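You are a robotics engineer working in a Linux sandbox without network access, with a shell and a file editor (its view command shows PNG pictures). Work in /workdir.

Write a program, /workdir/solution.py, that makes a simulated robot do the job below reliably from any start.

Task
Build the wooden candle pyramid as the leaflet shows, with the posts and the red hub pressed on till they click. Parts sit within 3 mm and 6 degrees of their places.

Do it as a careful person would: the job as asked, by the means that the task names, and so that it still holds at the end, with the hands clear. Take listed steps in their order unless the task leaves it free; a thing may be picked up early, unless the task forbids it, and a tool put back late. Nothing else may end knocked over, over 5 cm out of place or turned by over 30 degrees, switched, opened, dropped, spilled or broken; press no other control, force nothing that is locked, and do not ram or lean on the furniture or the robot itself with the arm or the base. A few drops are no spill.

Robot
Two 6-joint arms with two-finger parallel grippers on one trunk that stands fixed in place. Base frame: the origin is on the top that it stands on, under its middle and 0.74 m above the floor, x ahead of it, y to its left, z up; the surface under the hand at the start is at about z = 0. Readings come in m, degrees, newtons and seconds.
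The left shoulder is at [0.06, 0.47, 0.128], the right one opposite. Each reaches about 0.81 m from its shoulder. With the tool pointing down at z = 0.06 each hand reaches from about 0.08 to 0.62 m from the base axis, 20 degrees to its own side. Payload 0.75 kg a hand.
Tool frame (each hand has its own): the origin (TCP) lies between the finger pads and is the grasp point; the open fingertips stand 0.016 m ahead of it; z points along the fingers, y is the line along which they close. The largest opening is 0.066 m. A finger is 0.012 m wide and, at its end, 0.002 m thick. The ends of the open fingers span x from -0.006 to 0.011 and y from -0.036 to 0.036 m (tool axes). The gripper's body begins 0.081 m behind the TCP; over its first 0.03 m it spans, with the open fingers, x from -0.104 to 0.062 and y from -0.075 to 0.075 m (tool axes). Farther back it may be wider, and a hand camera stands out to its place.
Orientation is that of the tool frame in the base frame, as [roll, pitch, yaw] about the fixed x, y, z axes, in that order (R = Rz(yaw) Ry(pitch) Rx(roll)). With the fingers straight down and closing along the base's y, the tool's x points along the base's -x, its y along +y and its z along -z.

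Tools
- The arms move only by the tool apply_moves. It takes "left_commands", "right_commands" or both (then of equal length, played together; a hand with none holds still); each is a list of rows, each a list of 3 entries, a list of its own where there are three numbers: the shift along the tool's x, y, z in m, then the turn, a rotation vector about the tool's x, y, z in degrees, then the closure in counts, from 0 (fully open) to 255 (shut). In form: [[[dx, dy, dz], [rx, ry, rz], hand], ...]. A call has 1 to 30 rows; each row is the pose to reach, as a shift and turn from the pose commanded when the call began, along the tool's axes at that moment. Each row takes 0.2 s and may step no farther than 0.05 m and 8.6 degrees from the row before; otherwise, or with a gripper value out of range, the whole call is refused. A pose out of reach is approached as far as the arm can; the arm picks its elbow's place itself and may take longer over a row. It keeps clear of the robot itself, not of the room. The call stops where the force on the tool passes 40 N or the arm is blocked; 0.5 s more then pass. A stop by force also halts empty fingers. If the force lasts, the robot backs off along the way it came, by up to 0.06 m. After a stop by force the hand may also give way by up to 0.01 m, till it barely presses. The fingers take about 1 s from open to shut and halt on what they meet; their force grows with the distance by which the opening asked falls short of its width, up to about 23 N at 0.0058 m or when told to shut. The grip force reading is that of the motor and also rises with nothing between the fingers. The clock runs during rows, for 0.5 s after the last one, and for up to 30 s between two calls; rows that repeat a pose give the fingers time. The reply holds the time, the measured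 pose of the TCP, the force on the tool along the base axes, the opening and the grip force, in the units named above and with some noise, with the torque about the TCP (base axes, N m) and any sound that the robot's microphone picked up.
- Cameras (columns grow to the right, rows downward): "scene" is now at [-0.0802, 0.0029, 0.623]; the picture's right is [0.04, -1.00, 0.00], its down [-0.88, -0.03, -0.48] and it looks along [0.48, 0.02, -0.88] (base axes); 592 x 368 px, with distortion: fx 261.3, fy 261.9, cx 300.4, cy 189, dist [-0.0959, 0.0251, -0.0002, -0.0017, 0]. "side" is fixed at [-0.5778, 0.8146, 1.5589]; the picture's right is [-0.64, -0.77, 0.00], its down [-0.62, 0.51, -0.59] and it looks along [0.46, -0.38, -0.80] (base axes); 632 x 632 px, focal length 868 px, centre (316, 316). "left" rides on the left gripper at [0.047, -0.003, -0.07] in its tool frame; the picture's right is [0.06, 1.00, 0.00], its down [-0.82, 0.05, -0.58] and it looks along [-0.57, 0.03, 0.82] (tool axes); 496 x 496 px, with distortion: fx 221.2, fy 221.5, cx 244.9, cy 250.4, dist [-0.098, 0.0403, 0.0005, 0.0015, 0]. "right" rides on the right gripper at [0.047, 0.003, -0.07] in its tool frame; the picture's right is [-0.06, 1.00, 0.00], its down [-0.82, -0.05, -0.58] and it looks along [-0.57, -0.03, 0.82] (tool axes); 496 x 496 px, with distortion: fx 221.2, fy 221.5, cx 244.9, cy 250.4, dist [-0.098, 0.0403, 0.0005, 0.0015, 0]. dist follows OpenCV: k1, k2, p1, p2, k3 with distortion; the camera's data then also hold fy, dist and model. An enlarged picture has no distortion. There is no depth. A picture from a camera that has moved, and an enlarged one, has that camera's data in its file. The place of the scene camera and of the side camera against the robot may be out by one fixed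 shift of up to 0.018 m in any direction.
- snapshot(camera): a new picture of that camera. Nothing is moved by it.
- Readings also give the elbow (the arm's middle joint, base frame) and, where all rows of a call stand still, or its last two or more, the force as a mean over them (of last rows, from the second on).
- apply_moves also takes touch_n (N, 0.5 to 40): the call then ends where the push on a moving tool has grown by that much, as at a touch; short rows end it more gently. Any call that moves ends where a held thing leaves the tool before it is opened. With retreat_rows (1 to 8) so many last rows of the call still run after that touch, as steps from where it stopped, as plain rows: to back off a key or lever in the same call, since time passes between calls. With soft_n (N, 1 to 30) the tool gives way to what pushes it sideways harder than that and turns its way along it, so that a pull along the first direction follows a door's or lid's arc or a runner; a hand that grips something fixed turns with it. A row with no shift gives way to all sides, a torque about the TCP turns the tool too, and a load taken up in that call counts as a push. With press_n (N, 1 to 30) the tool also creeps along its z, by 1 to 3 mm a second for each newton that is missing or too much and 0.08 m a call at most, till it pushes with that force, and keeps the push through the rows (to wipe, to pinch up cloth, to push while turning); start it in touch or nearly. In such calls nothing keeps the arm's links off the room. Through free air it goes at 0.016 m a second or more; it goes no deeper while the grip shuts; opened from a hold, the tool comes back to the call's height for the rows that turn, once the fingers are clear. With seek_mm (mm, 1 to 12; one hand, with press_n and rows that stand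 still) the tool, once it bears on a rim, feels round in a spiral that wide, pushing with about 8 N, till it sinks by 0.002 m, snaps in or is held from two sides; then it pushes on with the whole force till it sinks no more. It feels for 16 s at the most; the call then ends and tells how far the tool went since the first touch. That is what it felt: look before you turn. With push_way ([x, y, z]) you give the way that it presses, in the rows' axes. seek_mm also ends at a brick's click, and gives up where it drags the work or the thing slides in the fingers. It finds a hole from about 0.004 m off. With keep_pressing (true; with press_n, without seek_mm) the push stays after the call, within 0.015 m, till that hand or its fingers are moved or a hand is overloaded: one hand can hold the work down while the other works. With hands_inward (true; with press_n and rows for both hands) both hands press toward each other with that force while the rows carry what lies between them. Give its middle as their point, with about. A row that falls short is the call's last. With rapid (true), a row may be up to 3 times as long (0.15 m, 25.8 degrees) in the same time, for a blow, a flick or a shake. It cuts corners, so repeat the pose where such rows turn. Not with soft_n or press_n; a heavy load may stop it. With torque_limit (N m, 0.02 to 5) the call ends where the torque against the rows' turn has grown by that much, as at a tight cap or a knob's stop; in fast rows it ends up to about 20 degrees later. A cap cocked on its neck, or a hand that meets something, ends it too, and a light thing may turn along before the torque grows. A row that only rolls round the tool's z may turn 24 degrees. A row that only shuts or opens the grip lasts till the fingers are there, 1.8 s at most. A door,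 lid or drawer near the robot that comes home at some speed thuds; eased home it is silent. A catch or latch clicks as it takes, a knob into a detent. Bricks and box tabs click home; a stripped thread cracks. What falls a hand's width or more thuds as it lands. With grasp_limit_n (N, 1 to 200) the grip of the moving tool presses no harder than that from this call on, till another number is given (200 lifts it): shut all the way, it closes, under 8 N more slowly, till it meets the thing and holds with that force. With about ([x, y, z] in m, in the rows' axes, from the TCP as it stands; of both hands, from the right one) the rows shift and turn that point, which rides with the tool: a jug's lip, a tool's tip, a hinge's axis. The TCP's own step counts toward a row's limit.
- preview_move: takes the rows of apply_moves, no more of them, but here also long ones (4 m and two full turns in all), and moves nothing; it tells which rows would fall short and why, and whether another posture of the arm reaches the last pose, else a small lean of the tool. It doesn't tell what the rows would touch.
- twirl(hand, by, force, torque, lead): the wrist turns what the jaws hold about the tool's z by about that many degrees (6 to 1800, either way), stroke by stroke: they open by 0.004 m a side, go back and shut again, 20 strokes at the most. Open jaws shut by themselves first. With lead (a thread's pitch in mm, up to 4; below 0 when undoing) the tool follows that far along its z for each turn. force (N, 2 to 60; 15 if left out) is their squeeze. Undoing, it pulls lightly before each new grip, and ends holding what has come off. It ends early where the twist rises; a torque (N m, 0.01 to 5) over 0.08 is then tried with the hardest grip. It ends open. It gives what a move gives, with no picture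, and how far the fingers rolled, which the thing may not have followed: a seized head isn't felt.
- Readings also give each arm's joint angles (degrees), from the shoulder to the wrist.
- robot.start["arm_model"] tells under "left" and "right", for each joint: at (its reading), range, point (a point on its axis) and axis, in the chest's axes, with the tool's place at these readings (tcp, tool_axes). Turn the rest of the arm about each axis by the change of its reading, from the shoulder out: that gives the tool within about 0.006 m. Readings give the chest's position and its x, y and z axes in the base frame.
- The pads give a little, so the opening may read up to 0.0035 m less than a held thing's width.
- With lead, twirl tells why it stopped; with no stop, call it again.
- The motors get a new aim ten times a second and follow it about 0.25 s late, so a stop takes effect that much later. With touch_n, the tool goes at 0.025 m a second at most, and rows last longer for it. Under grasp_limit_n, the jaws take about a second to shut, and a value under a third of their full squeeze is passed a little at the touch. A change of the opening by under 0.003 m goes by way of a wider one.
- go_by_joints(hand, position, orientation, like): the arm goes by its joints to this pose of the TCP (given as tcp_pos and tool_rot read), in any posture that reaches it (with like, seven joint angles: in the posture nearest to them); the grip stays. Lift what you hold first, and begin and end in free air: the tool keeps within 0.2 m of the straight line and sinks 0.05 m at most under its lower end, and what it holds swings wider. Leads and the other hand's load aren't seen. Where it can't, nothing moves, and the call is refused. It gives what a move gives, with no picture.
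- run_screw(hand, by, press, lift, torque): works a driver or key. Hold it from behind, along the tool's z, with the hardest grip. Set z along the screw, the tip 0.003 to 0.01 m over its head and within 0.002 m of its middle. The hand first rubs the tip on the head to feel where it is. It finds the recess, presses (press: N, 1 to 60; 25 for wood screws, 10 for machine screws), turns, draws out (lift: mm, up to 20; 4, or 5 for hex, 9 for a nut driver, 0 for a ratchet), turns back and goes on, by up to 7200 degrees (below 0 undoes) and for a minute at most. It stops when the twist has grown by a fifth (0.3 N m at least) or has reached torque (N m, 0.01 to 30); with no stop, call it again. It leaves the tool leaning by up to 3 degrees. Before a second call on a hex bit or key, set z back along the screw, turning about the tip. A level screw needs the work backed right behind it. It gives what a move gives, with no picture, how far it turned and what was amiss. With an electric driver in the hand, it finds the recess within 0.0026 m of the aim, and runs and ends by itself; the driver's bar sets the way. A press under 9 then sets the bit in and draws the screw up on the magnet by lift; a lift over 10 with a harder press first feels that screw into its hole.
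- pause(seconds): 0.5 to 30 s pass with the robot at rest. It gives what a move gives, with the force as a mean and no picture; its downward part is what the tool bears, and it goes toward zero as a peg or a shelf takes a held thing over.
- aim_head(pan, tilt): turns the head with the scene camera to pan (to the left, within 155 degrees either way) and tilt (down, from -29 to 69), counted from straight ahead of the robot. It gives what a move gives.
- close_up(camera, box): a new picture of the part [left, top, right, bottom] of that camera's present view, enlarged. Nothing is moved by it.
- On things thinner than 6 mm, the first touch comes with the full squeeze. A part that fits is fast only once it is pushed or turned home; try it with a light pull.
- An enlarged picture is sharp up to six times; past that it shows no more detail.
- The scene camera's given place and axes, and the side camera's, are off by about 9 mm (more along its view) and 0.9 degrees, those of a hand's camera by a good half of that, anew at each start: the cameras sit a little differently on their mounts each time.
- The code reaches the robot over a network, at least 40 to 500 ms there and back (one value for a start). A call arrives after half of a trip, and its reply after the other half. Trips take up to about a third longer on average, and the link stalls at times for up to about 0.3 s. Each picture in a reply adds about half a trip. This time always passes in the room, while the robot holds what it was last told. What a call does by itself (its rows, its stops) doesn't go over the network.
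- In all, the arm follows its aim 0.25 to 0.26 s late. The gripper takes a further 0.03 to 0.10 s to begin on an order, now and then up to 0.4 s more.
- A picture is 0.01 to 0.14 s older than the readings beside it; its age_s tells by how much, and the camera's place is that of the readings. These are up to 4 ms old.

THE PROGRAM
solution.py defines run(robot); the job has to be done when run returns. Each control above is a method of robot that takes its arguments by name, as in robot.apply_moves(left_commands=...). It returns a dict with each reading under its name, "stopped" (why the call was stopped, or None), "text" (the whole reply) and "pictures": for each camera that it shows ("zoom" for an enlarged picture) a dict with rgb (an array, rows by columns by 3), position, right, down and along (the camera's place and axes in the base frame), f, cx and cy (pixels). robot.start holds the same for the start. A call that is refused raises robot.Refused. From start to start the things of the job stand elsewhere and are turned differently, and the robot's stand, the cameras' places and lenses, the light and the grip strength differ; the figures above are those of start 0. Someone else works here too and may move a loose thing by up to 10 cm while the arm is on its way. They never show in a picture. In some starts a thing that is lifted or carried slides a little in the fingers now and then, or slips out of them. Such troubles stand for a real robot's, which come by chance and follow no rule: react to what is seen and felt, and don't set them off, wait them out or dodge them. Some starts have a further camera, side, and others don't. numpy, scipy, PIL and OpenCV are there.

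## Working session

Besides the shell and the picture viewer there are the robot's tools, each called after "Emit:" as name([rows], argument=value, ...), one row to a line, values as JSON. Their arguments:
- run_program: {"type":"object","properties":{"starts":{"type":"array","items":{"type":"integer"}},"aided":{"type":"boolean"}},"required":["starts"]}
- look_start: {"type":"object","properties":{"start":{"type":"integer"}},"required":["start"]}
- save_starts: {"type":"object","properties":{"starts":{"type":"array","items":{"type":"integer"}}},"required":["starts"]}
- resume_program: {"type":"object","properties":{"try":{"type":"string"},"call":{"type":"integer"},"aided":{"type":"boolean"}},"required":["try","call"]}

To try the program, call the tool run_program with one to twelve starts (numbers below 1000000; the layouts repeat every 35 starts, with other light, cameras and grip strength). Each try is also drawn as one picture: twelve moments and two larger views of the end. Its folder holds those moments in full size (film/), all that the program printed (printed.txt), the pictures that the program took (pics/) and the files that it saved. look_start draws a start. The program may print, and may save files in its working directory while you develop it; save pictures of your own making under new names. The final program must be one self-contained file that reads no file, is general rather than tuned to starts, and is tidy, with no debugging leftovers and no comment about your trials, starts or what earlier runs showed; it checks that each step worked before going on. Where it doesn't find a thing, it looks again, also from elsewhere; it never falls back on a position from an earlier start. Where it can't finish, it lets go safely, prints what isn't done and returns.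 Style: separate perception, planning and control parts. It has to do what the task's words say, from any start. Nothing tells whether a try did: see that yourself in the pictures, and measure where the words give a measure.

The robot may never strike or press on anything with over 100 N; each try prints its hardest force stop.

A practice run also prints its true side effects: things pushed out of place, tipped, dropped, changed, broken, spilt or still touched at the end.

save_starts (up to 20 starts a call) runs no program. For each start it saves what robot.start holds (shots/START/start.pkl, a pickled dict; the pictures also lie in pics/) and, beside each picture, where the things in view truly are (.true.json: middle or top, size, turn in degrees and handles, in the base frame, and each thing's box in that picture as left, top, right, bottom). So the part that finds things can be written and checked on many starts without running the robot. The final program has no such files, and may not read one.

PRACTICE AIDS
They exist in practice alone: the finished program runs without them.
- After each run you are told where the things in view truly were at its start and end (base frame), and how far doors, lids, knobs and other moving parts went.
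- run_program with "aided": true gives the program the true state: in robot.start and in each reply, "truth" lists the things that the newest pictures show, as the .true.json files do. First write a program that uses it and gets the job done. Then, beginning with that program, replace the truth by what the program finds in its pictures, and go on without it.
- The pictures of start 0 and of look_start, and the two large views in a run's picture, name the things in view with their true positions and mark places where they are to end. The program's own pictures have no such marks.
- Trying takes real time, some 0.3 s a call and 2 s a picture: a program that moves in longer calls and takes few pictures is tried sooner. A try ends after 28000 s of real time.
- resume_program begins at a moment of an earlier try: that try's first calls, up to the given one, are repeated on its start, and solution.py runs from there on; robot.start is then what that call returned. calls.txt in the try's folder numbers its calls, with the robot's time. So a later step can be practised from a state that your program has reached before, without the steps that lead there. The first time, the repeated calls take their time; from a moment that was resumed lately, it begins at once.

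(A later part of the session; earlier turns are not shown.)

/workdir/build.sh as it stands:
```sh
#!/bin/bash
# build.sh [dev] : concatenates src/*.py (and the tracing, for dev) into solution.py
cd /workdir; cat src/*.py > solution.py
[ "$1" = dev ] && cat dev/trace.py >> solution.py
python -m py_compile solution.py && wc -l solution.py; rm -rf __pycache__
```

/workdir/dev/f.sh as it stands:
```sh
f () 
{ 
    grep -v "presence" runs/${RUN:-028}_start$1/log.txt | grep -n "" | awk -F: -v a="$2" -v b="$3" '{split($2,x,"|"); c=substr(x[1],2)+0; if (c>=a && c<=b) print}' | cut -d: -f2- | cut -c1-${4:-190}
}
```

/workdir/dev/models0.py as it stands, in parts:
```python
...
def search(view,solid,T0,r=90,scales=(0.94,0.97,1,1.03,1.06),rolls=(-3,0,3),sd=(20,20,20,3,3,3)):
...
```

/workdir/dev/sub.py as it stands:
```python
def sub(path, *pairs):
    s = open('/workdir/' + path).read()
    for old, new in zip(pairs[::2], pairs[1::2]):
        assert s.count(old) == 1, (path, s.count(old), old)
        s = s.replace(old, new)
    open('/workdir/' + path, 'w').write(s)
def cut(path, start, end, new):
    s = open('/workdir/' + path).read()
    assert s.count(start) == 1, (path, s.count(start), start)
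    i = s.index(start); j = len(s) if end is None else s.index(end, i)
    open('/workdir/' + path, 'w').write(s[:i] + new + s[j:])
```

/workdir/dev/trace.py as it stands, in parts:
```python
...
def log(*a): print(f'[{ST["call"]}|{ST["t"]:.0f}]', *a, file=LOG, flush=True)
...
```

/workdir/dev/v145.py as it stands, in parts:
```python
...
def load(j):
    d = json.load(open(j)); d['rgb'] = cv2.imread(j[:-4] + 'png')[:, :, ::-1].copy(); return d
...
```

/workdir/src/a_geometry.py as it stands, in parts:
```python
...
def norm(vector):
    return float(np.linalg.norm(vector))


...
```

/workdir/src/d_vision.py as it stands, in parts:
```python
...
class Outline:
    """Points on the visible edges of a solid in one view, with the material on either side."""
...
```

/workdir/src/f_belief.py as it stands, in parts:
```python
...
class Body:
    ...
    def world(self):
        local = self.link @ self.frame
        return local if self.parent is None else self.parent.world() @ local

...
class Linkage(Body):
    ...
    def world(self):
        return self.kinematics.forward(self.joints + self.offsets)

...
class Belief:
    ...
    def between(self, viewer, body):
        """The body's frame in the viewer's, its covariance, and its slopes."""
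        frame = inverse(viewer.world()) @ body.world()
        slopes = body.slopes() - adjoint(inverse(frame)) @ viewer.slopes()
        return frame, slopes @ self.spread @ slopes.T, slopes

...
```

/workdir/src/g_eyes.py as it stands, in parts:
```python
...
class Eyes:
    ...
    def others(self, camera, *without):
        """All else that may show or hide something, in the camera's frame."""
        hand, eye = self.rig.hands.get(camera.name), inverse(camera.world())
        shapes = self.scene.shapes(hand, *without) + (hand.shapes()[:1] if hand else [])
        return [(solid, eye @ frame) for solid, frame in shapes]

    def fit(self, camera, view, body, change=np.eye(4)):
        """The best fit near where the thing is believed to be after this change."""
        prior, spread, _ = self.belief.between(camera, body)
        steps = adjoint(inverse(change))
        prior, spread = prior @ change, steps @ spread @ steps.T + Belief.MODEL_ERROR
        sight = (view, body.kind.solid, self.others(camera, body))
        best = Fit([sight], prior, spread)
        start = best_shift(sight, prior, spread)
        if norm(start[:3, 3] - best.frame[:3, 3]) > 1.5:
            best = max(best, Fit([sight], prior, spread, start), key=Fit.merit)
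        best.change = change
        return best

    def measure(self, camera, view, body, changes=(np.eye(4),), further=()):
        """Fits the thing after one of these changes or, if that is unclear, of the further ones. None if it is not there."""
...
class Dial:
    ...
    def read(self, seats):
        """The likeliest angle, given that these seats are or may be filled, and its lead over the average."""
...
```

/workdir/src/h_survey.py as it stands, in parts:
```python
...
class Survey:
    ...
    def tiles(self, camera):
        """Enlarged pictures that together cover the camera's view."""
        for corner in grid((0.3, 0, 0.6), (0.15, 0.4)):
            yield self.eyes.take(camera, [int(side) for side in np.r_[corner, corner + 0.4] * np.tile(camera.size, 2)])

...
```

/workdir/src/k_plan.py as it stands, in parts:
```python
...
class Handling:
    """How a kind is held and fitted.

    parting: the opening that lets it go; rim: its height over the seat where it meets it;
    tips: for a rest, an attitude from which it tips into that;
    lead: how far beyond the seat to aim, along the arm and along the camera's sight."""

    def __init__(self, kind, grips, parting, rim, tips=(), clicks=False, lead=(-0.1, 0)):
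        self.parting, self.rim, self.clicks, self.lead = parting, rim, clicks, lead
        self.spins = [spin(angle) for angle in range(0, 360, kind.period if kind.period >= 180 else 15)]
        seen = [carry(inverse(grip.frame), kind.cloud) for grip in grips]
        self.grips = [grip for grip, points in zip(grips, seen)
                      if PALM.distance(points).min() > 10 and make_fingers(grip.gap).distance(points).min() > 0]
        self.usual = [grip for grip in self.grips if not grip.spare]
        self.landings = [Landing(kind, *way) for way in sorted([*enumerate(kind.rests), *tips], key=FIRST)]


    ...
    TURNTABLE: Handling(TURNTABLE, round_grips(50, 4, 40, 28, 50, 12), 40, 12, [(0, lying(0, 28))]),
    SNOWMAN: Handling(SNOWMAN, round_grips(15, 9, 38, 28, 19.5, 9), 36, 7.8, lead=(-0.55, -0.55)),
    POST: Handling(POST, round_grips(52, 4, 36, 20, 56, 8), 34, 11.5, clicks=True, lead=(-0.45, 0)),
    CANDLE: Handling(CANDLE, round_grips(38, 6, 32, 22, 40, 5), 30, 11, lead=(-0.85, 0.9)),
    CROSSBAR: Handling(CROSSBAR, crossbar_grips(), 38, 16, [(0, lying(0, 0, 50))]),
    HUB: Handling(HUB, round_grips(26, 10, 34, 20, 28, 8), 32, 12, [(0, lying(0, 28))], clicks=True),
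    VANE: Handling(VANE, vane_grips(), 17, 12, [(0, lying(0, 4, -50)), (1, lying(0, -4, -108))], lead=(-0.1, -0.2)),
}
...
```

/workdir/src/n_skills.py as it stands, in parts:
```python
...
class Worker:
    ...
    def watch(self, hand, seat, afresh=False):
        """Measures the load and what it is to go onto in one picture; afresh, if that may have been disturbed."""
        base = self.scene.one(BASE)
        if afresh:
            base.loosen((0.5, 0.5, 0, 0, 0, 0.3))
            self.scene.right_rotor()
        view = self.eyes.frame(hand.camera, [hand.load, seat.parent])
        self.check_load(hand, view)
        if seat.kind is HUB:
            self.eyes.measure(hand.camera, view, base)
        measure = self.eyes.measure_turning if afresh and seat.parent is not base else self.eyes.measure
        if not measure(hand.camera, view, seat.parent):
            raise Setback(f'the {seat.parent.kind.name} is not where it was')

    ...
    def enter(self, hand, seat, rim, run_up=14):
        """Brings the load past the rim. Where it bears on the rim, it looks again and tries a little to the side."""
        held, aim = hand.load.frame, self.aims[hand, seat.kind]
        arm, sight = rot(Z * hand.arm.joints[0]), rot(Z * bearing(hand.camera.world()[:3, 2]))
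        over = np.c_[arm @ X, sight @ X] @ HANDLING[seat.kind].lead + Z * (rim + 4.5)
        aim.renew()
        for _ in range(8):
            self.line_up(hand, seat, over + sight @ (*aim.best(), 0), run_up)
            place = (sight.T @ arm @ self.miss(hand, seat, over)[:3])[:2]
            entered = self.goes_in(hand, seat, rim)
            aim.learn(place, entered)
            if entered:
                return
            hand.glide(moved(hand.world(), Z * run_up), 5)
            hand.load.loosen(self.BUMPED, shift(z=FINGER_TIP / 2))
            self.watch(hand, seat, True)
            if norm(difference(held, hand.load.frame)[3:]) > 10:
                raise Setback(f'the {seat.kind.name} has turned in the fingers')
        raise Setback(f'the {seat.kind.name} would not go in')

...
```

View /tmp/m.png

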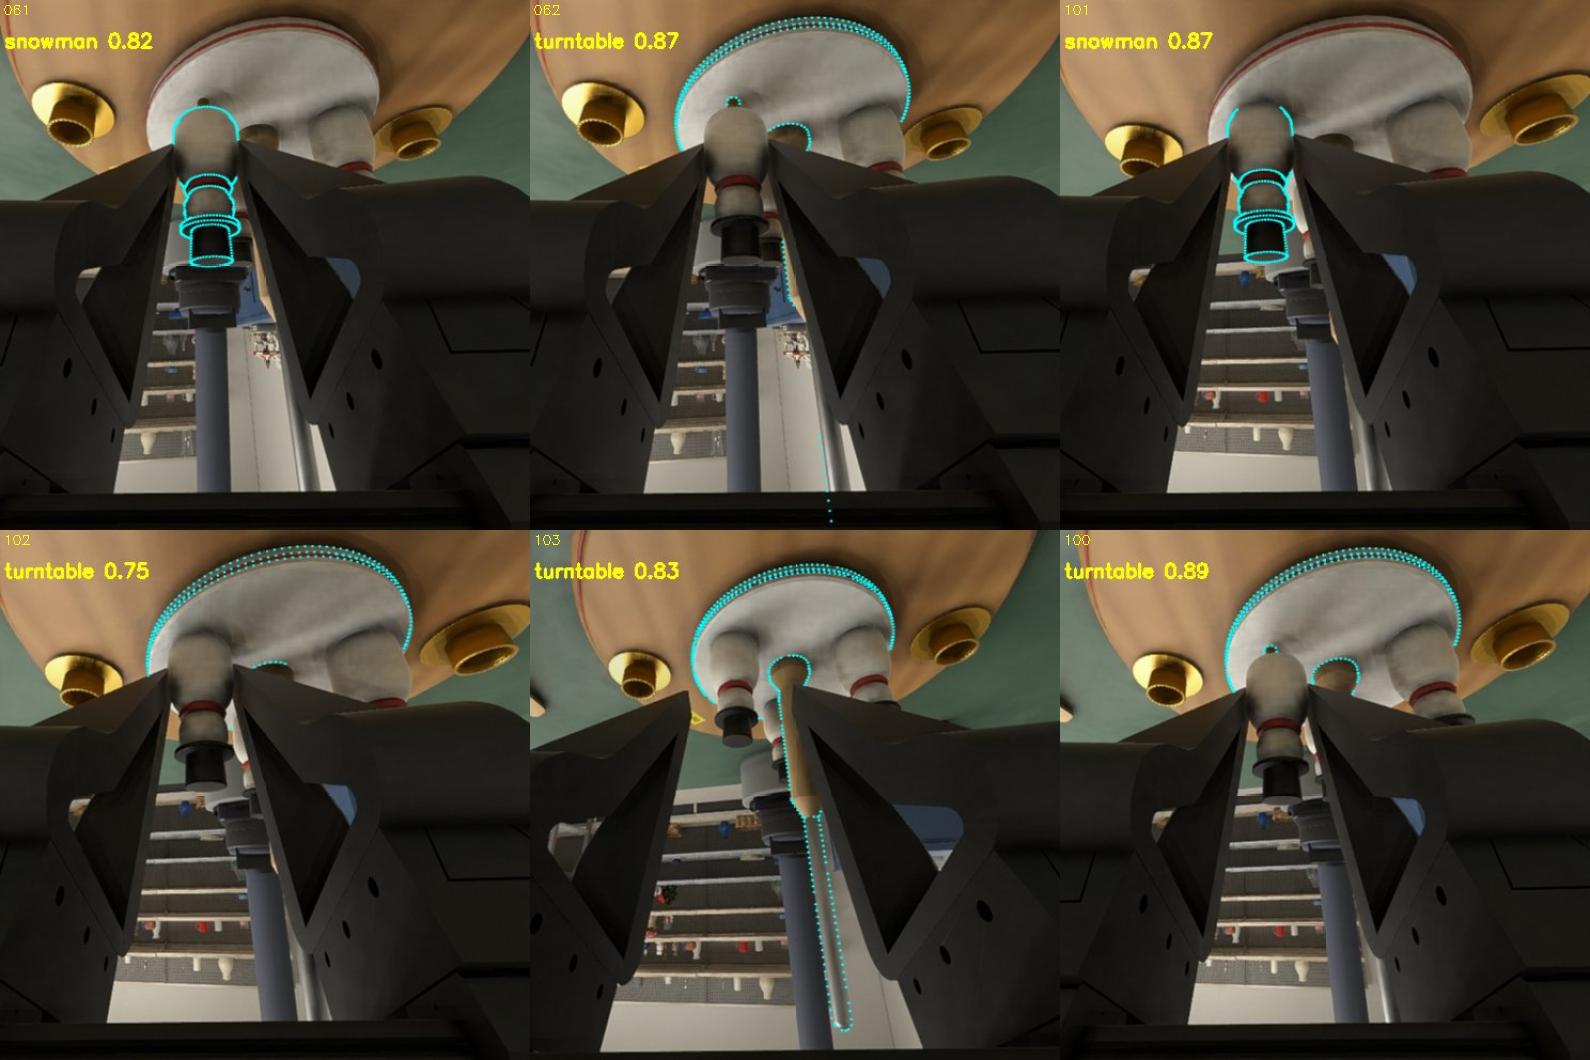

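```bash
cd /workdir && cat > dev/ent2.py <<'EOF'
import glob, re, sys, numpy as np, collections, cv2, pickle
def nums(s): return np.array([float(x) for x in re.findall(r'-?\d+\.?\d*(?:e-?\d+)?', s)])
RIM = dict(turntable=12, snowman=7.8, post=11.5, candle=11, hub=12, vane=12)
rows = []
for lg in sorted(glob.glob('runs/0[34]*/log.txt') + glob.glob('runs/02[89]*/log.txt')):
    if '037_start30' in lg: continue
    kind = None; cur = None; base = None; nth = collections.Counter(); visit = 0
    for l in open(lg):
        m = re.search(r'----- FIT (\w+) (\w+) \[(.*?)\] yaw (\S+)', l)
        if m:
            kind, hand, at, yaw = m[1], m[2], nums(m[3]), float(m[4]); k = 0; visit += 1
            if kind == 'turntable': base = at
        if '=====' in l or 'SET DOWN' in l: kind = None
        if 'LEFT' in l and 'seated' in l: nth[l.split('LEFT ')[1].split()[0]] += 1; kind = None
        if kind not in RIM: continue
        m = re.search(r'lined up in (\d+) \[(.*?)\] aside \[(.*?)\]', l)
        if m:
            cur = dict(run=lg.split('/')[1], kind=kind, hand=hand, yaw=yaw, n=int(m[1]), start=nums(m[2])[:2] + nums(m[3]), up=nums(m[2])[2], k=k, nth=nth[kind], visit=visit, at=at,
                       radial=np.degrees(np.arctan2(*(at - base)[1::-1])), strokes=[]); rows.append(cur); k += 1
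        m = re.search(r'stroke (\S+) \[(.*?)\] F \[(.*?)\] gap \S+ q \[(.*?)\]', l)
        if m and cur is not None: cur['strokes'].append(nums(m[2])); cur['q'] = nums(m[4])
        if 'glide off' in l: cur = None
rows = [r for r in rows if r['strokes']]
for r in rows: r['ok'] = min(s[2] for s in r['strokes']) < RIM[r['kind']] - 3.3; r['end'] = r['strokes'][0][:2]
pickle.dump(rows, open('/tmp/ent.pkl', 'wb'))
for kind in RIM:
    for n in range(6):
        f = [r['ok'] for r in rows if r['kind'] == kind and r['nth'] == n and r['k'] == 0]; a = [r for r in rows if r['kind'] == kind and r['nth'] == n]
        if f: print(kind, n, len(f), f'first {np.mean(f):.2f} tries/visit {len(a) / len(f):.2f}')
def R(a): a = np.radians(a); return np.array([[np.cos(a), -np.sin(a)], [np.sin(a), np.cos(a)]])
kind = sys.argv[1]; tiles = []
for which in ('start', 'end'):
    line = []
    for name in ('arm', 'yaw', 'radial'):
        im = np.full((500, 500, 3), 255, np.uint8)
        for g in range(-4, 5): cv2.line(im, (250 + 60 * g, 0), (250 + 60 * g, 500), (200,) * 3 if g else (0,) * 3); cv2.line(im, (0, 250 + 60 * g), (500, 250 + 60 * g), (200,) * 3 if g else (0,) * 3)
        for r in rows:
            if r['kind'] == kind:
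                p = r[which] if name == 'arm' else R(r['q'][0] - r[name]) @ r[which]
                cv2.circle(im, (int(250 + 60 * p[0]), int(250 - 60 * p[1])), 3, (0, 170, 0) if r['ok'] else (0, 0, 230), -1 if r['k'] == 0 else 1)
        cv2.putText(im, f'{which} {name}', (5, 20), 0, 0.6, (0, 0, 0)); line.append(im)
    tiles.append(np.hstack(line))
cv2.imwrite('/tmp/m.png', np.vstack(tiles))
EOF
python dev/ent2.py snowman
```

```text
turntable 0 79 first 0.71 tries/visit 1.53
snowman 0 79 first 0.81 tries/visit 1.53
snowman 1 79 first 0.80 tries/visit 1.51
snowman 2 80 first 0.78 tries/visit 1.59
post 0 75 first 0.87 tries/visit 1.21
post 1 75 first 0.85 tries/visit 1.21
candle 0 79 first 0.71 tries/visit 1.65
candle 1 82 first 0.55 tries/visit 2.38
hub 0 74 first 0.88 tries/visit 1.19
vane 0 75 first 0.93 tries/visit 1.09
vane 1 75 first 0.80 tries/visit 1.31
vane 2 76 first 0.84 tries/visit 1.34
vane 3 74 first 0.78 tries/visit 1.35
vane 4 74 first 0.84 tries/visit 1.19
vane 5 72 first 0.82 tries/visit 1.54
```

View /tmp/m.png

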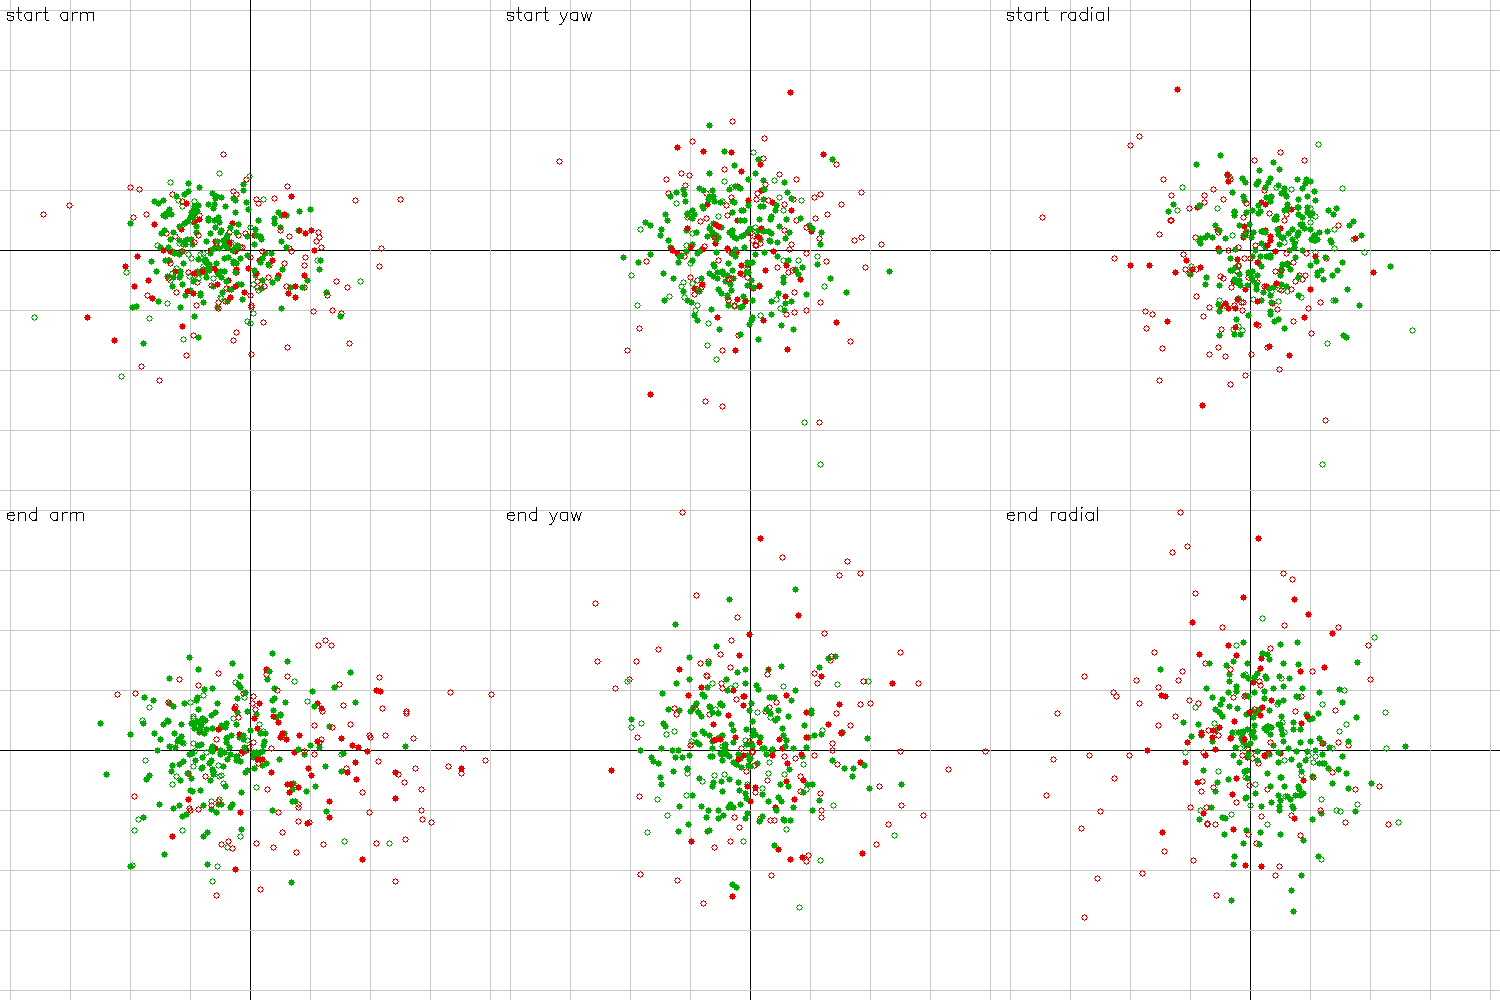

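```bash
cd /workdir && cat > dev/ent3.py <<'EOF'
import pickle, numpy as np
from scipy.optimize import minimize
np.set_printoptions(precision=2, suppress=True, linewidth=200)
rows = pickle.load(open('/tmp/ent.pkl', 'rb'))
def h(a): a = np.radians(a); return np.c_[np.cos(a), np.sin(a)]
for kind in ('turntable', 'snowman', 'post', 'candle', 'hub', 'vane'):
    rs = [r for r in rows if r['kind'] == kind and r['k'] < 4]
    p = np.array([r['start'] for r in rs]); ok = np.array([r['ok'] for r in rs]); q = np.array([r['q'][0] for r in rs])
    yaw = np.array([r['yaw'] for r in rs]) - q + (180 if kind == 'vane' else 0); rad = np.array([r['radial'] for r in rs]) - q
    side = np.array([1 if r['hand'] == 'left' else -1 for r in rs])[:, None]
    F = dict(arm=h(0 * q), sight=h(yaw), radial=h(rad), armx=h(0 * q + 90), sightx=h(yaw + 90), sightxs=h(yaw + 90) * side, radx=h(rad + 90))
    print(kind, len(rs))
    for use in (('arm', 'sight'), ('arm', 'radial'), ('arm', 'sight', 'radial'), tuple(F)):
        if kind in ('turntable', 'hub'): use = tuple(u for u in use if not u.startswith('rad'))
        def nll(x):
            d = p - sum(c * F[u] for c, u in zip(x[3:], use)); r = np.linalg.norm(d, axis=1)
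            ch = (0.02 + 0.97 / (1 + np.exp(-x[2])) / (1 + np.exp((r - x[0]) / np.exp(x[1])))).clip(1e-3, 0.999)
            return -np.where(ok, np.log(ch), np.log(1 - ch)).sum() + 0.5 * (x[3:] ** 2).sum()
        r = minimize(nll, np.r_[1.3, -1, 2, np.zeros(len(use))])
        print('   ', f'nll {r.fun:.1f} radius {r.x[0]:.2f} soft {np.exp(r.x[1]):.2f} top {1 / (1 + np.exp(-r.x[2])):.2f}', {u: f'{c:.2f}±{s:.2f}' for u, c, s in zip(use, r.x[3:], np.sqrt(np.diag(r.hess_inv))[3:])})
EOF
python dev/ent3.py; python dev/ent2.py candle >/dev/null
```

```text
turntable 118
    nll 72.4 radius 1.85 soft 0.00 top 0.66 {'arm': '0.17±0.42', 'sight': '-0.48±0.12'}
    nll 75.8 radius 1.81 soft 0.32 top 0.68 {'arm': '-0.16±0.40'}
    nll 72.4 radius 1.85 soft 0.00 top 0.66 {'arm': '0.17±0.42', 'sight': '-0.48±0.12'}
    nll 66.9 radius 1.74 soft 0.00 top 0.70 {'arm': '-0.33±0.01', 'sight': '0.12±0.03', 'armx': '-0.25±0.05', 'sightx': '0.35±0.68', 'sightxs': '-0.36±0.66'}
snowman 331
    nll 194.9 radius 1.73 soft 0.95 top 1.00 {'arm': '-0.93±0.14', 'sight': '-0.15±0.15'}
    nll 187.3 radius 1.52 soft 0.72 top 1.00 {'arm': '-0.66±0.13', 'radial': '0.58±0.14'}
    nll 186.7 radius 1.55 soft 0.71 top 1.00 {'arm': '-0.67±0.12', 'sight': '0.15±0.15', 'radial': '0.64±0.16'}
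    nll 177.5 radius 2.59 soft 0.78 top 1.00 {'arm': '-0.24±0.17', 'sight': '0.28±0.16', 'radial': '1.70±0.39', 'armx': '-0.51±0.22', 'sightx': '-0.24±0.18', 'sightxs': '0.11±0.18', 'radx': '0.52±0.29'}
post 179
    nll 70.5 radius 1.31 soft 0.10 top 0.89 {'arm': '-0.32±0.10', 'sight': '0.17±0.13'}
    nll 71.3 radius 1.35 soft 0.11 top 0.88 {'arm': '-0.22±0.14', 'radial': '0.03±0.25'}
    nll 68.6 radius 1.50 soft 0.09 top 0.89 {'arm': '-0.35±0.09', 'sight': '0.42±0.13', 'radial': '0.36±0.23'}
    nll 63.4 radius 1.42 soft 0.00 top 0.89 {'arm': '-0.09±0.67', 'sight': '0.31±0.65', 'radial': '0.31±0.12', 'armx': '0.03±0.72', 'sightx': '-0.01±1.49', 'sightxs': '0.23±1.18', 'radx': '0.04±0.10'}
candle 292
    nll 195.6 radius 0.80 soft 1.16 top 1.00 {'arm': '-0.13±0.17', 'sight': '0.25±0.22'}
    nll 196.0 radius 0.78 soft 1.17 top 1.00 {'arm': '-0.02±0.17', 'radial': '-0.00±0.18'}
    nll 195.6 radius 0.80 soft 1.13 top 1.00 {'arm': '-0.16±0.17', 'sight': '0.26±0.24', 'radial': '-0.07±0.18'}
    nll 179.5 radius 3.21 soft 1.28 top 1.00 {'arm': '-0.18±0.34', 'sight': '1.13±0.55', 'radial': '0.88±0.40', 'armx': '0.90±0.41', 'sightx': '-1.39±0.48', 'sightxs': '1.47±0.49', 'radx': '1.16±0.39'}
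hub 87
    nll 28.5 radius 1.21 soft 0.00 top 0.90 {'arm': '-0.05±0.08', 'sight': '-0.35±0.00'}
    nll 33.0 radius 1.17 soft 0.25 top 0.97 {'arm': '-0.04±0.18'}
    nll 28.5 radius 1.21 soft 0.00 top 0.90 {'arm': '-0.05±0.08', 'sight': '-0.35±0.00'}
    nll 26.3 radius 1.18 soft 0.00 top 0.91 {'arm': '0.04±0.45', 'sight': '-0.31±0.26', 'armx': '0.02±0.37', 'sightx': '-0.10±0.53', 'sightxs': '0.10±0.80'}
vane 563
    nll 289.6 radius 2.13 soft 1.08 top 1.00 {'arm': '0.02±0.23', 'sight': '-0.53±0.28'}
    nll 289.7 radius 2.16 soft 1.10 top 1.00 {'arm': '0.00±0.23', 'radial': '0.51±0.25'}
    nll 289.5 radius 2.14 soft 1.08 top 1.00 {'arm': '0.04±0.26', 'sight': '-0.35±0.53', 'radial': '0.20±0.47'}
    nll 267.2 radius 3.40 soft 1.07 top 1.00 {'arm': '-1.54±0.29', 'sight': '0.19±0.55', 'radial': '-0.40±0.49', 'armx': '0.65±0.39', 'sightx': '0.71±0.81', 'sightxs': '-1.73±0.34', 'radx': '0.37±0.61'}/workdir/dev/ent3.py:17: RuntimeWarning: overflow encountered in exp
  ch = (0.02 + 0.97 / (1 + np.exp(-x[2])) / (1 + np.exp((r - x[0]) / np.exp(x[1])))).clip(1e-3, 0.999)
/workdir/dev/ent3.py:17: RuntimeWarning: overflow encountered in exp
  ch = (0.02 + 0.97 / (1 + np.exp(-x[2])) / (1 + np.exp((r - x[0]) / np.exp(x[1])))).clip(1e-3, 0.999)
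/workdir/dev/ent3.py:17: RuntimeWarning: overflow encountered in exp
  ch = (0.02 + 0.97 / (1 + np.exp(-x[2])) / (1 + np.exp((r - x[0]) / np.exp(x[1])))).clip(1e-3, 0.999)
/workdir/dev/ent3.py:17: RuntimeWarning: overflow encountered in exp
  ch = (0.02 + 0.97 / (1 + np.exp(-x[2])) / (1 + np.exp((r - x[0]) / np.exp(x[1])))).clip(1e-3, 0.999)
/workdir/dev/ent3.py:17: RuntimeWarning: overflow encountered in exp
  ch = (0.02 + 0.97 / (1 + np.exp(-x[2])) / (1 + np.exp((r - x[0]) / np.exp(x[1])))).clip(1e-3, 0.999)
/workdir/dev/ent3.py:17: RuntimeWarning: overflow encountered in exp
  ch = (0.02 + 0.97 / (1 + np.exp(-x[2])) / (1 + np.exp((r - x[0]) / np.exp(x[1])))).clip(1e-3, 0.999)
/workdir/dev/ent3.py:17: RuntimeWarning: overflow encountered in exp
  ch = (0.02 + 0.97 / (1 + np.exp(-x[2])) / (1 + np.exp((r - x[0]) / np.exp(x[1])))).clip(1e-3, 0.999)
/workdir/dev/ent3.py:17: RuntimeWarning: overflow encountered in exp
  ch = (0.02 + 0.97 / (1 + np.exp(-x[2])) / (1 + np.exp((r - x[0]) / np.exp(x[1])))).clip(1e-3, 0.999)
/workdir/dev/ent3.py:17: RuntimeWarning: overflow encountered in exp
  ch = (0.02 + 0.97 / (1 + np.exp(-x[2])) / (1 + np.exp((r - x[0]) / np.exp(x[1])))).clip(1e-3, 0.999)
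/workdir/dev/ent3.py:17: RuntimeWarning: overflow encountered in exp
  ch = (0.02 + 0.97 / (1 + np.exp(-x[2])) / (1 + np.exp((r - x[0]) / np.exp(x[1])))).clip(1e-3, 0.999)
/workdir/dev/ent3.py:17: RuntimeWarning: overflow encountered in exp
  ch = (0.02 + 0.97 / (1 + np.exp(-x[2])) / (1 + np.exp((r - x[0]) / np.exp(x[1])))).clip(1e-3, 0.999)
/workdir/dev/ent3.py:17: RuntimeWarning: overflow encountered in exp
  ch = (0.02 + 0.97 / (1 + np.exp(-x[2])) / (1 + np.exp((r - x[0]) / np.exp(x[1])))).clip(1e-3, 0.999)
/workdir/dev/ent3.py:17: RuntimeWarning: overflow encountered in exp
  ch = (0.02 + 0.97 / (1 + np.exp(-x[2])) / (1 + np.exp((r - x[0]) / np.exp(x[1])))).clip(1e-3, 0.999)
/workdir/dev/ent3.py:17: RuntimeWarning: overflow encountered in exp
  ch = (0.02 + 0.97 / (1 + np.exp(-x[2])) / (1 + np.exp((r - x[0]) / np.exp(x[1])))).clip(1e-3, 0.999)
```

View /tmp/m.png

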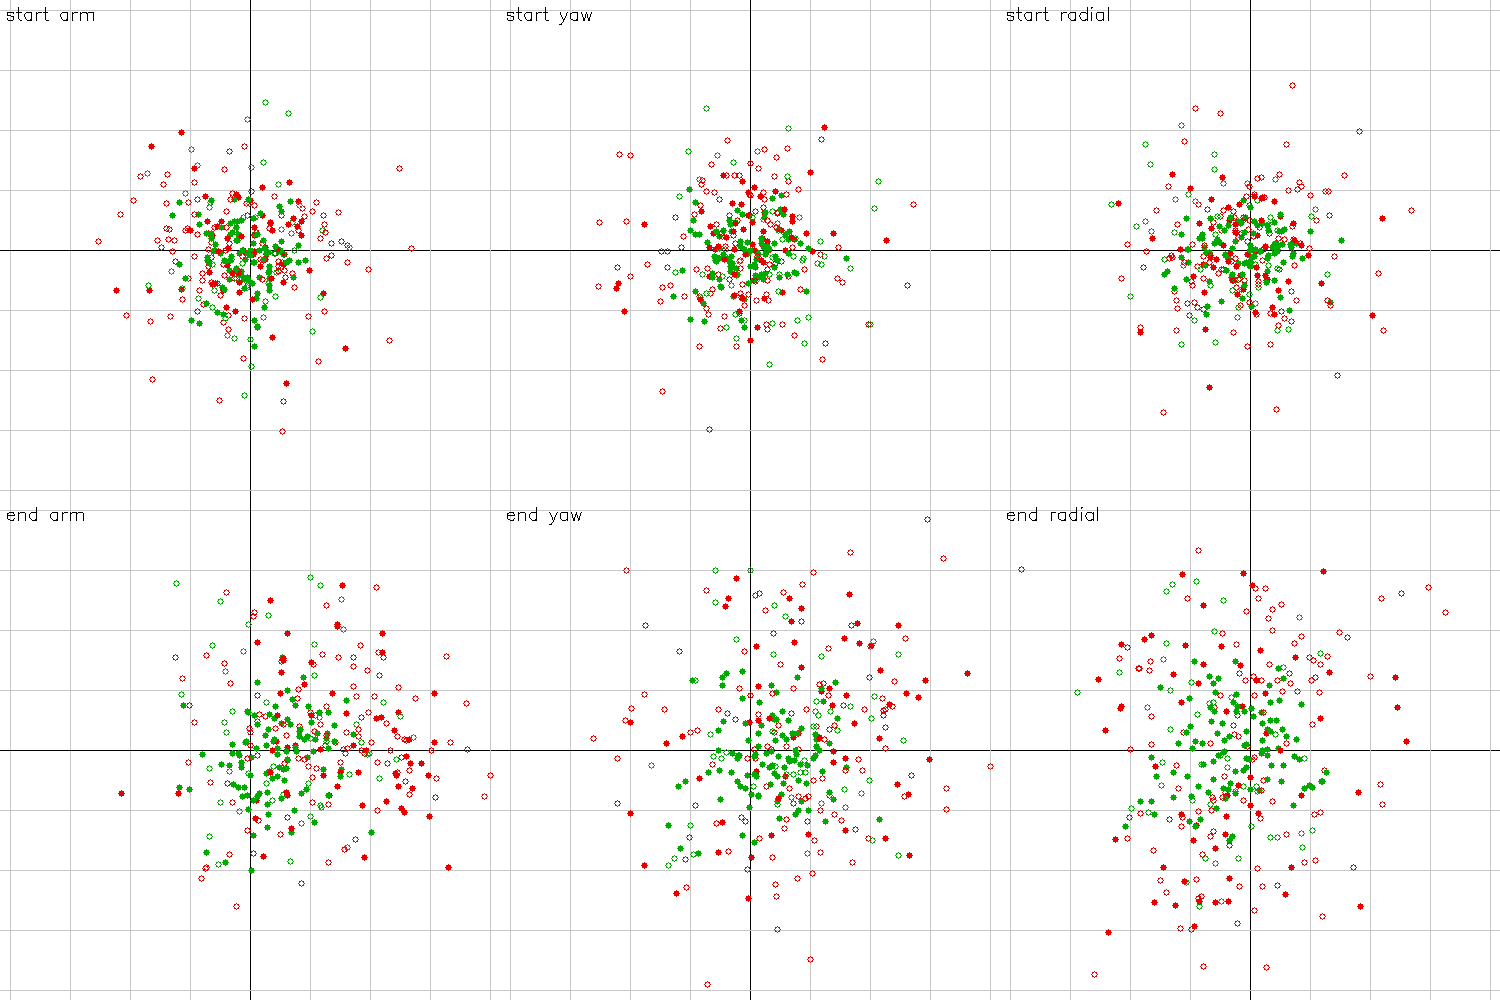

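```bash
cd /workdir && python - <<'EOF'
exec(open('/workdir/dev/sub.py').read())
sub('src/k_plan.py', "lead: how far beyond the seat to aim, along the arm and along the camera's sight.", "lead: how far beyond the seat to aim: along the arm, along the camera's sight and away from the pyramid's axis.",
 "lead=(-0.1, 0)):", "lead=(-0.1, 0, 0)):", "lead=(-0.55, -0.55)", "lead=(-0.55, 0, 0.8)", "lead=(-0.45, 0)", "lead=(-0.35, 0.1, 0)", "lead=(-0.85, 0.9)", "lead=(-0.5, 0.55, 0)", "lead=(-0.1, -0.2)", "lead=(-0.1, 0, 0.3)")
sub('src/n_skills.py', "over = np.c_[arm @ X, sight @ X] @", "over = np.c_[arm @ X, sight @ X, seat.world()[:3, 0]] @")
EOF
awk 'length>130' src/*.py; . dev/f.sh; export RUN=041; f 181 124 150 170 | grep -v "approach off"; echo; f 97 334 350 170; echo; f 97 574 586 170 | grep -v "approach off"; echo; f 114 166 180 170;
```

```text
[125|164]   fit 50 right turntable ok sup 0.87 n 260 sur 0.5 [-0.3  -0.03 -0.09  0.07 -0.04 -0.01]
[125|164]   turned turntable by -3.0 lead 508
[125|164]   fit 51 right snowman ok sup 0.85 n 180 sur 0.6 [ 0.58 -0.75 -0.49 -0.45  0.65  0.86]
[125|164]   LEFT snowman seated [ 0.54 -0.23 -0.47 -0.44  0.65 -0.  ]
[126|164] ===== PICK snowman right cost 15.6 grip 33 spare True at [ 122.9 -279.5    0. ] yaw 0 tilt 0.0 spot
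[126|164] travel right to [ 133. -241.   57.] [ 73.  19. 111.  -1.  95.  -1.] room 14.6 21.1
[129|174]   fit 52 right snowman ok sup 0.81 n 212 sur 1.5 [-1.38  0.98 -0.04  0.03  0.22  2.57]
[131|176]   fit 53 right snowman ok sup 0.81 n 211 sur 0.9 [-0.03 -0.42 -0.47  0.03  0.01 -1.88]
[132|178]   TEXT ['stopped in row 7 (right hand): the force on the tool passed its limit at 44 N (the readings are from after the stop); the commanded pose is now the mea
[132|178] !!!!! SETBACK stopped in row 7 (right hand): the force on the tool passed its limit at 44 N (the readings are from after the stop); the commanded pose is now th
[133|178] travel right to [ 399. -422.  373.] [  8.  -8.  72.   0. 100.   0.] room 10.8 25.0
[136|185]   fit 54 scene base ok sup 0.96 n 224 sur 0.6 [ 0.07  0.31  0.07 -0.03  0.01 -0.05]
[137|185]   fit 55 scene hub FAIL sup 0.00/0.07 n 237 sur 3.0 [ -8.58 -15.43  -0.5    4.35  -2.21  -0.37]
[137|185]   FORGET hub [147.7 -48.7   0. ] yaw 28 tilt 0.0
[138|185]   in seat? hub 0.01
[140|185]   fit 56 scene hub ok sup 0.97 n 237 sur 0.5 [-1.94  0.55  0.   -0.01 -0.01  1.2 ]
[140|185]   turned hub by 22.2 lead 97
[140|185]   FOUND hub [ 142.8 -109.8    0. ] yaw 22 tilt 0.0
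[140|185] ===== PICK snowman right cost 16.5 grip 33 spare True at [ 122.1 -279.3   -0. ] yaw 1 tilt 0.0 spot
[140|185] travel right to [ 157. -259.   57.] [ 52.  15. 117.  15.  90.  16.] room 25.0 22.6
[142|193]   fit 57 right snowman ok sup 0.83 n 213 sur 0.7 [-0.01 -0.04 -0.42  0.05  0.04 -0.33]
[144|194]   fit 58 right snowman ok sup 0.87 n 210 sur 0.8 [-0.18 -0.24 -0.22  0.03  0.04 -0.28]
[145|196]   grasp miss [-0.5   0.58 -0.27  0.33  0.72  0.19] F [1.9 0.3 2. ] gap 37.4 q [ 54.  17. 124.  16.  85.   9.]
[147|200]   glide off by [ 0.93  0.1  -0.59]  F [-0.4 -1.5 -3.7] gap 21.1 q [ 54.  11. 123.  16.  90.  11.]
[148|200]   fit 59 right snowman ok sup 0.76 n 203 sur 0.6 [-0.16  0.55 -0.09 -0.09  0.02 -0.31]
[148|200]   in hand [-0.13  0.22  0.25  0.38  0.67 -0.13] F [-0.4 -1.5 -3.7] gap 21.1 q [ 54.  11. 123.  16.  90.  11.]
[148|200] ----- SET DOWN snowman [190.2 -57.9   0. ] yaw 90 tilt 0.0
[148|200] travel right to [186. -51.  60.] [ 84.  47.  61. -27. 110. -36.] room 21.3 25.0

[335|583]   fit 125 left crossbar ok sup 0.99 n 216 sur 0.5 [-0.73 -0.27  0.35  0.25  0.05 -0.27]
[335|583]   LEFT crossbar seated [-0.67 -0.24  0.33  0.25  0.05 -0.27]
[336|583] travel left to [399. 422. 373.] [ -8.  -8.  72.   0. 100.   0.] room 25.0 25.0
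[337|590] ===== PICK hub right cost 0.9 grip 0 spare False at [ 460.4 -498.3   -0. ] yaw 7 tilt 0.0 
[337|590] travel right to [ 452. -497.   80.] [ -4.   7. 112.  -1.  52.   5.] room 25.0 22.6
[340|594]   fit 126 right hub FAIL sup 0.00/0.00 n 238 sur 0.0 [ 0.01  0.01  0.    0.   -0.    0.  ]
[340|594]   FORGET hub [ 460.4 -498.3   -0. ] yaw 7 tilt 0.0
[342|594]   fit 127 right hub ok sup 0.76 n 238 sur 0.9 [-0.23  0.65 -0.51 -0.07  0.08  1.08]
[342|594]   turned hub by 10.1 lead 322
[342|594]   FOUND hub [ 416. -419.   -0.] yaw 10 tilt 0.0
[342|594] !!!!! SETBACK the hub is not where it was
[343|594] ===== PICK hub right cost 0.9 grip 0 spare False at [ 416. -419.   -0.] yaw 10 tilt 0.0 
[343|594] travel right to [ 408. -421.   80.] [  8.  -0. 121.   1.  50.  -2.] room 25.0 23.6
[345|601]   fit 128 right hub ok sup 0.88 n 239 sur 1.3 [-0.01  0.6  -0.35  0.07  0.05  0.01]
[347|603]   fit 129 right hub ok sup 0.86 n 235 sur 0.8 [-0.04  0.06 -0.29  0.01  0.03  0.02]
[348|606]   grasp miss [-0.67  1.26  0.2  -0.05 -0.23  0.26] F [ 1.7 -0.1  2.5] gap 33.8 q [  9.   6. 123.  -1.  41.  -2.]
[350|610]   glide off by [-0.57  0.36 -1.96]  F [-0.3  0.2 -5. ] gap 13.8 q [  9.   2. 120.  -0.  48.  -3.]

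[574|1048]   grasp miss [ 1.5  -1.4  -0.88 -0.3  -0.09  0.6 ] F [ 1.  -6.3 -2.4] gap 22.3 q [ -77.   28.  107.    1.   95. -131.]
[576|1052]   glide off by [ 1.46  0.04 -1.56]  F [-0.7 -0.7 -4.3] gap 8.1 q [ -77.   23.  106.    1.  100. -131.]
[577|1052]   fit 216 left vane ok sup 0.97 n 243 sur 1.4 [ 0.32  1.45 -0.43  0.   -0.97 -0.38]
[577|1052]   in hand [ 1.25 -0.08 -1.2  -0.26 -0.92  0.28] F [-0.7 -0.7 -4.3] gap 8.1 q [ -77.   23.  106.    1.  100. -131.]
[577|1052] ----- FIT vane left [219.9 -98.7 175.9] yaw 87 tilt 0.3
[577|1052] travel left to [220. -90. 234.] [-70.  27.  57. -12.  68.  25.] room 18.6 12.4
[580|1062]   fit 217 left vane ok sup 0.90 n 186 sur 0.5 [ 0.15  0.1  -0.04 -0.07 -0.11 -0.1 ]
[580|1062]   fit 218 left hub FAIL sup 0.78 n 12 sur 0.6 [ 0.44  0.52  0.06 -0.04  0.03 -0.01]
[580|1062]   turned hub by 0.0 lead 5059
[580|1062] !!!!! SETBACK the hub is not where it was
[581|1065] ----- FIT vane left [220.1 -99.1 176. ] yaw 87 tilt 0.4
[581|1065] travel left to [221. -90. 234.] [-70.  27.  56. -13.  68.  24.] room 11.5 12.4
[583|1066]   fit 219 left vane ok sup 0.91 n 191 sur 0.3 [ 0.03  0.04 -0.02 -0.04 -0.03 -0.06]
[583|1066]   fit 220 left hub ok sup 0.80 n 19 sur 0.6 [ 0.21  0.72  0.04 -0.04  0.04  0.01]
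[583|1066]   turned hub by 0.0 lead 5123
[585|1069]   fit 221 left vane ok sup 0.95 n 214 sur 0.3 [ 0.    0.03  0.08  0.    0.06 -0.04]
[585|1069]   fit 222 left hub ok sup 0.89 n 69 sur 0.5 [-0.25  0.3  -0.1  -0.15  0.01 -0.02]
[586|1069]   head says [ 0.17 -0.44 -0.24  0.22  0.05] 0.86/188 0.97/81

[166|291]   TEXT ['heard: snap'] None
[166|291]   stroke -8.1 [ 0.75 -0.52  0.65 -0.    0.12 -0.  ] F [-0.5 -1.2  7. ] gap 13.6 q [58. 23. 91. -4. 46. -3.]
[170|296]   fit 71 right post ok sup 0.91 n 178 sur 0.3 [ 0.15  0.38  0.55 -0.14 -0.1  -0.01]
[170|296]   LEFT post seated [ 0.14  0.34  0.54 -0.14 -0.1   0.  ]
[171|296] ===== PICK post right cost 8.1 grip 1 spare False at [ 355.2 -255.1    0. ] yaw 0 tilt 0.0 spot
[171|296] travel right to [ 342. -263.   98.] [ 38.  -7. 127.  -4.  41.  10.] room 6.9 8.2
[171|296] !!!!! SETBACK the right arm has no free way
[173|300] ===== PICK post right cost 8.3 grip 1 spare False at [ 355.2 -255.1    0. ] yaw 0 tilt 0.0 spot
[173|300] travel right to [ 351. -270.   98.] [ 26.  -3. 122.  20.  49. -60.] room 11.3 8.2
[176|307]   fit 72 right post ok sup 0.81 n 217 sur 3.4 [-1.92  1.29  0.66 -0.08 -0.14  0.12]
[178|309]   fit 73 right post ok sup 0.86 n 219 sur 1.2 [ 0.03 -0.19  0.22 -0.12 -0.2   0.05]
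[179|312]   grasp miss [ 0.05 -0.95 -1.88  0.23  0.1   0.17] F [ 0.7 -0.4  2.4] gap 35.3 q [ 31.   3. 124.  15.  41. -59.]
```

```bash
cd /workdir && python - <<'EOF'
exec(open('/workdir/dev/sub.py').read())
sub('src/n_skills.py', '''        if not measure(hand.camera, view, seat.parent):
''', '''        if not measure(hand.camera, view, seat.parent) and not (afresh and self.eyes.is_hidden(hand.camera, view, seat.parent)):
''')
sub('src/g_eyes.py', '''    def fit(self, camera, view, body, change=np.eye(4)):
''', '''    def is_hidden(self, camera, view, body):
        frame = self.belief.between(camera, body)[0]
        return len(Outline(view, body.kind.solid, frame, self.others(camera, body)).points) < 30

    def fit(self, camera, view, body, change=np.eye(4)):
''')
EOF
awk 'length>130' src/*.py; ./build.sh dev; cat src/h_survey.py | sed -n 150,243p
```

```text
2748 solution.py
                    continue
                if self.confirm(camera, wanted[0], [frame for rival in rivals for frame in self.borne(camera, kind, rival)]):
                    for member in self.scene.family(wanted.pop(0)):
                        search.explain(member.kind.solid, inverse(camera.world()) @ member.world())
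                else:
                    misses += 1
                if not wanted or misses > 1 + len(rests) + len(wanted):
                    break

    def search_seats(self, camera):
        """Looks whether lost parts are in fact in their seats."""
        for thing in self.scene.lost():
            seats = [seat for seat in self.scene.free(thing.kind) if seat.parent in self.scene.pyramid()]
            if seats:
                view = self.eyes.frame(camera, [seats[0].parent, self.suppose(camera, thing, seats[0].world())])
                if thing.kind in RIDERS:
                    self.scene.right_rotor()
                    self.eyes.measure_turning(camera, view, seats[0].parent)
                for seat in seats:
                    likely = self.presence(camera, view, self.suppose(camera, thing, seat.world()), 0) > 0.4
                    if likely and self.confirm(camera, thing, [seat.world()]):
                        break

    def borne(self, camera, kind, frame):
        """Where on the line of sight to this frame the thing may lie: on the table, or on something flat."""
        if kind in STAYERS or kind.lowest(frame) > 2:
            return [frame]
        floors = [(thing.kind.solid, inverse(thing.world())) for thing in self.scene.things
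                  if thing.kind in (BASE, RACK) or thing is self.scene.seats[0].part]
        sight, frames = camera.world()[:3, 3] - carry(frame, kind.solid.bounds()[0]), []
        for height in (0, PLATE_TOP, RACK_TOP, WASHER_TOP + DISC_TOP):
            raised = moved(frame, sight * height / sight[2])
            foot = carry(raised, kind.solid.bounds()[0]) * (1, 1, 0) + Z * height
            sunk = np.any([solid.distance(carry(inward @ raised, kind.cloud)) < -3 for solid, inward in floors], axis=0)
            held = height == 0 or any(abs(solid.distance(carry(inward, [foot]))[0]) < 2 for solid, inward in floors)
            frames += [raised] * int(held and sunk.mean() < 0.2)
        return frames or [frame]

    def suppose(self, camera, thing, frame):
        """Believes the thing to be on the line of sight to this frame, and at its height."""
        if thing.kind is BASE:
            frame = pose(rot(Z * yaw_of(thing.frame)), frame[:3, 3])
        standing = tilt_of(frame) < 1 and frame[2, 3] < 1 and thing.kind is not LEAFLET
        thing.put(None, frame, self.ON_TABLE if standing else self.ASKEW)
        seen = self.belief.between(camera, thing)[0]
        ray = unit(inverse(seen)[:3, 3] - thing.kind.solid.bounds()[0])
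        self.belief.learn(camera, thing, seen, np.pad((np.eye(3) - np.outer(ray, ray)) / 4 ** 2, (0, 3)))
        return thing

    def confirm(self, camera, thing, rivals):
        """Takes a closer look at a place, and keeps the best of the rival frames if its edges are there."""
        thing.slack = None if thing.kind in STAYERS or len(self.scene.lost()) > 3 else (self.LEANING, None)
        view = self.eyes.frame(camera, [self.suppose(camera, thing, rivals[0])])
        self.scene.found.add(thing)
        if len(rivals) > 1:
            merits = [self.eyes.fit(camera, view, self.suppose(camera, thing, frame)).merit() for frame in rivals]
            self.suppose(camera, thing, rivals[np.argmax(merits)])
        turning = thing.kind in (BASE, TURNTABLE, HUB) and tilt_of(thing.frame) < 5
        fit = (self.eyes.measure_turning if turning else self.eyes.measure)(camera, view, thing)
        if fit and fit.count > 40:
            self.scene.settle(thing, (1, 1, 1, 1, 1, 2))
        else:
            self.scene.forget(thing)
        return thing in self.scene.found

    def sweep(self, camera, view):
        """Searches the camera's whole view, then piece by piece; tells whether all is found."""
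        for piece in itertools.chain([view], self.tiles(camera)):
            self.search(camera, piece)
            if not self.scene.lost():
                return True
        return False

    def presence(self, camera, view, thing, if_hidden=1):
        """How much the thing's place looks like it (0 to 1), where it would stand out."""
        points, materials = stencil(thing.kind, inverse(camera.world()) @ thing.world())[:2]
        far, behind = cast_all(self.eyes.others(camera, thing), unit(points))[:2]
        pixels = view.project(points)
        shown = view.holds(pixels) & (far > np.linalg.norm(points, axis=1) - 1)
        telling = shown & (behind != materials)
        like = np.maximum(view.like(materials, pixels), view.like(thing.kind.colour, pixels) * (behind != thing.kind.colour))
        return like[telling].mean() if shown.mean() > 0.4 and telling.mean() > 0.15 else if_hidden

    def doubts(self):
        """The things that seem to have left their places. Under the crossbar, the snowmen no longer show well."""
        head = self.rig.head
        view, unseen = self.overview(head), (LEAFLET, SNOWMAN) if self.scene.one(CROSSBAR).parent else (LEAFLET,)
        return [thing for thing in self.scene.things if thing.kind not in unseen and self.presence(head, view, thing) < 0.25]

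    def recheck(self, things):
        """Measures the base and these things with the head, and forgets those that are not there."""
        for thing in dict.fromkeys(self.scene.all(BASE) + things):
            if self.scene.known(thing) and not self.eyes.look(self.rig.head, thing):
                self.scene.forget(thing)
```

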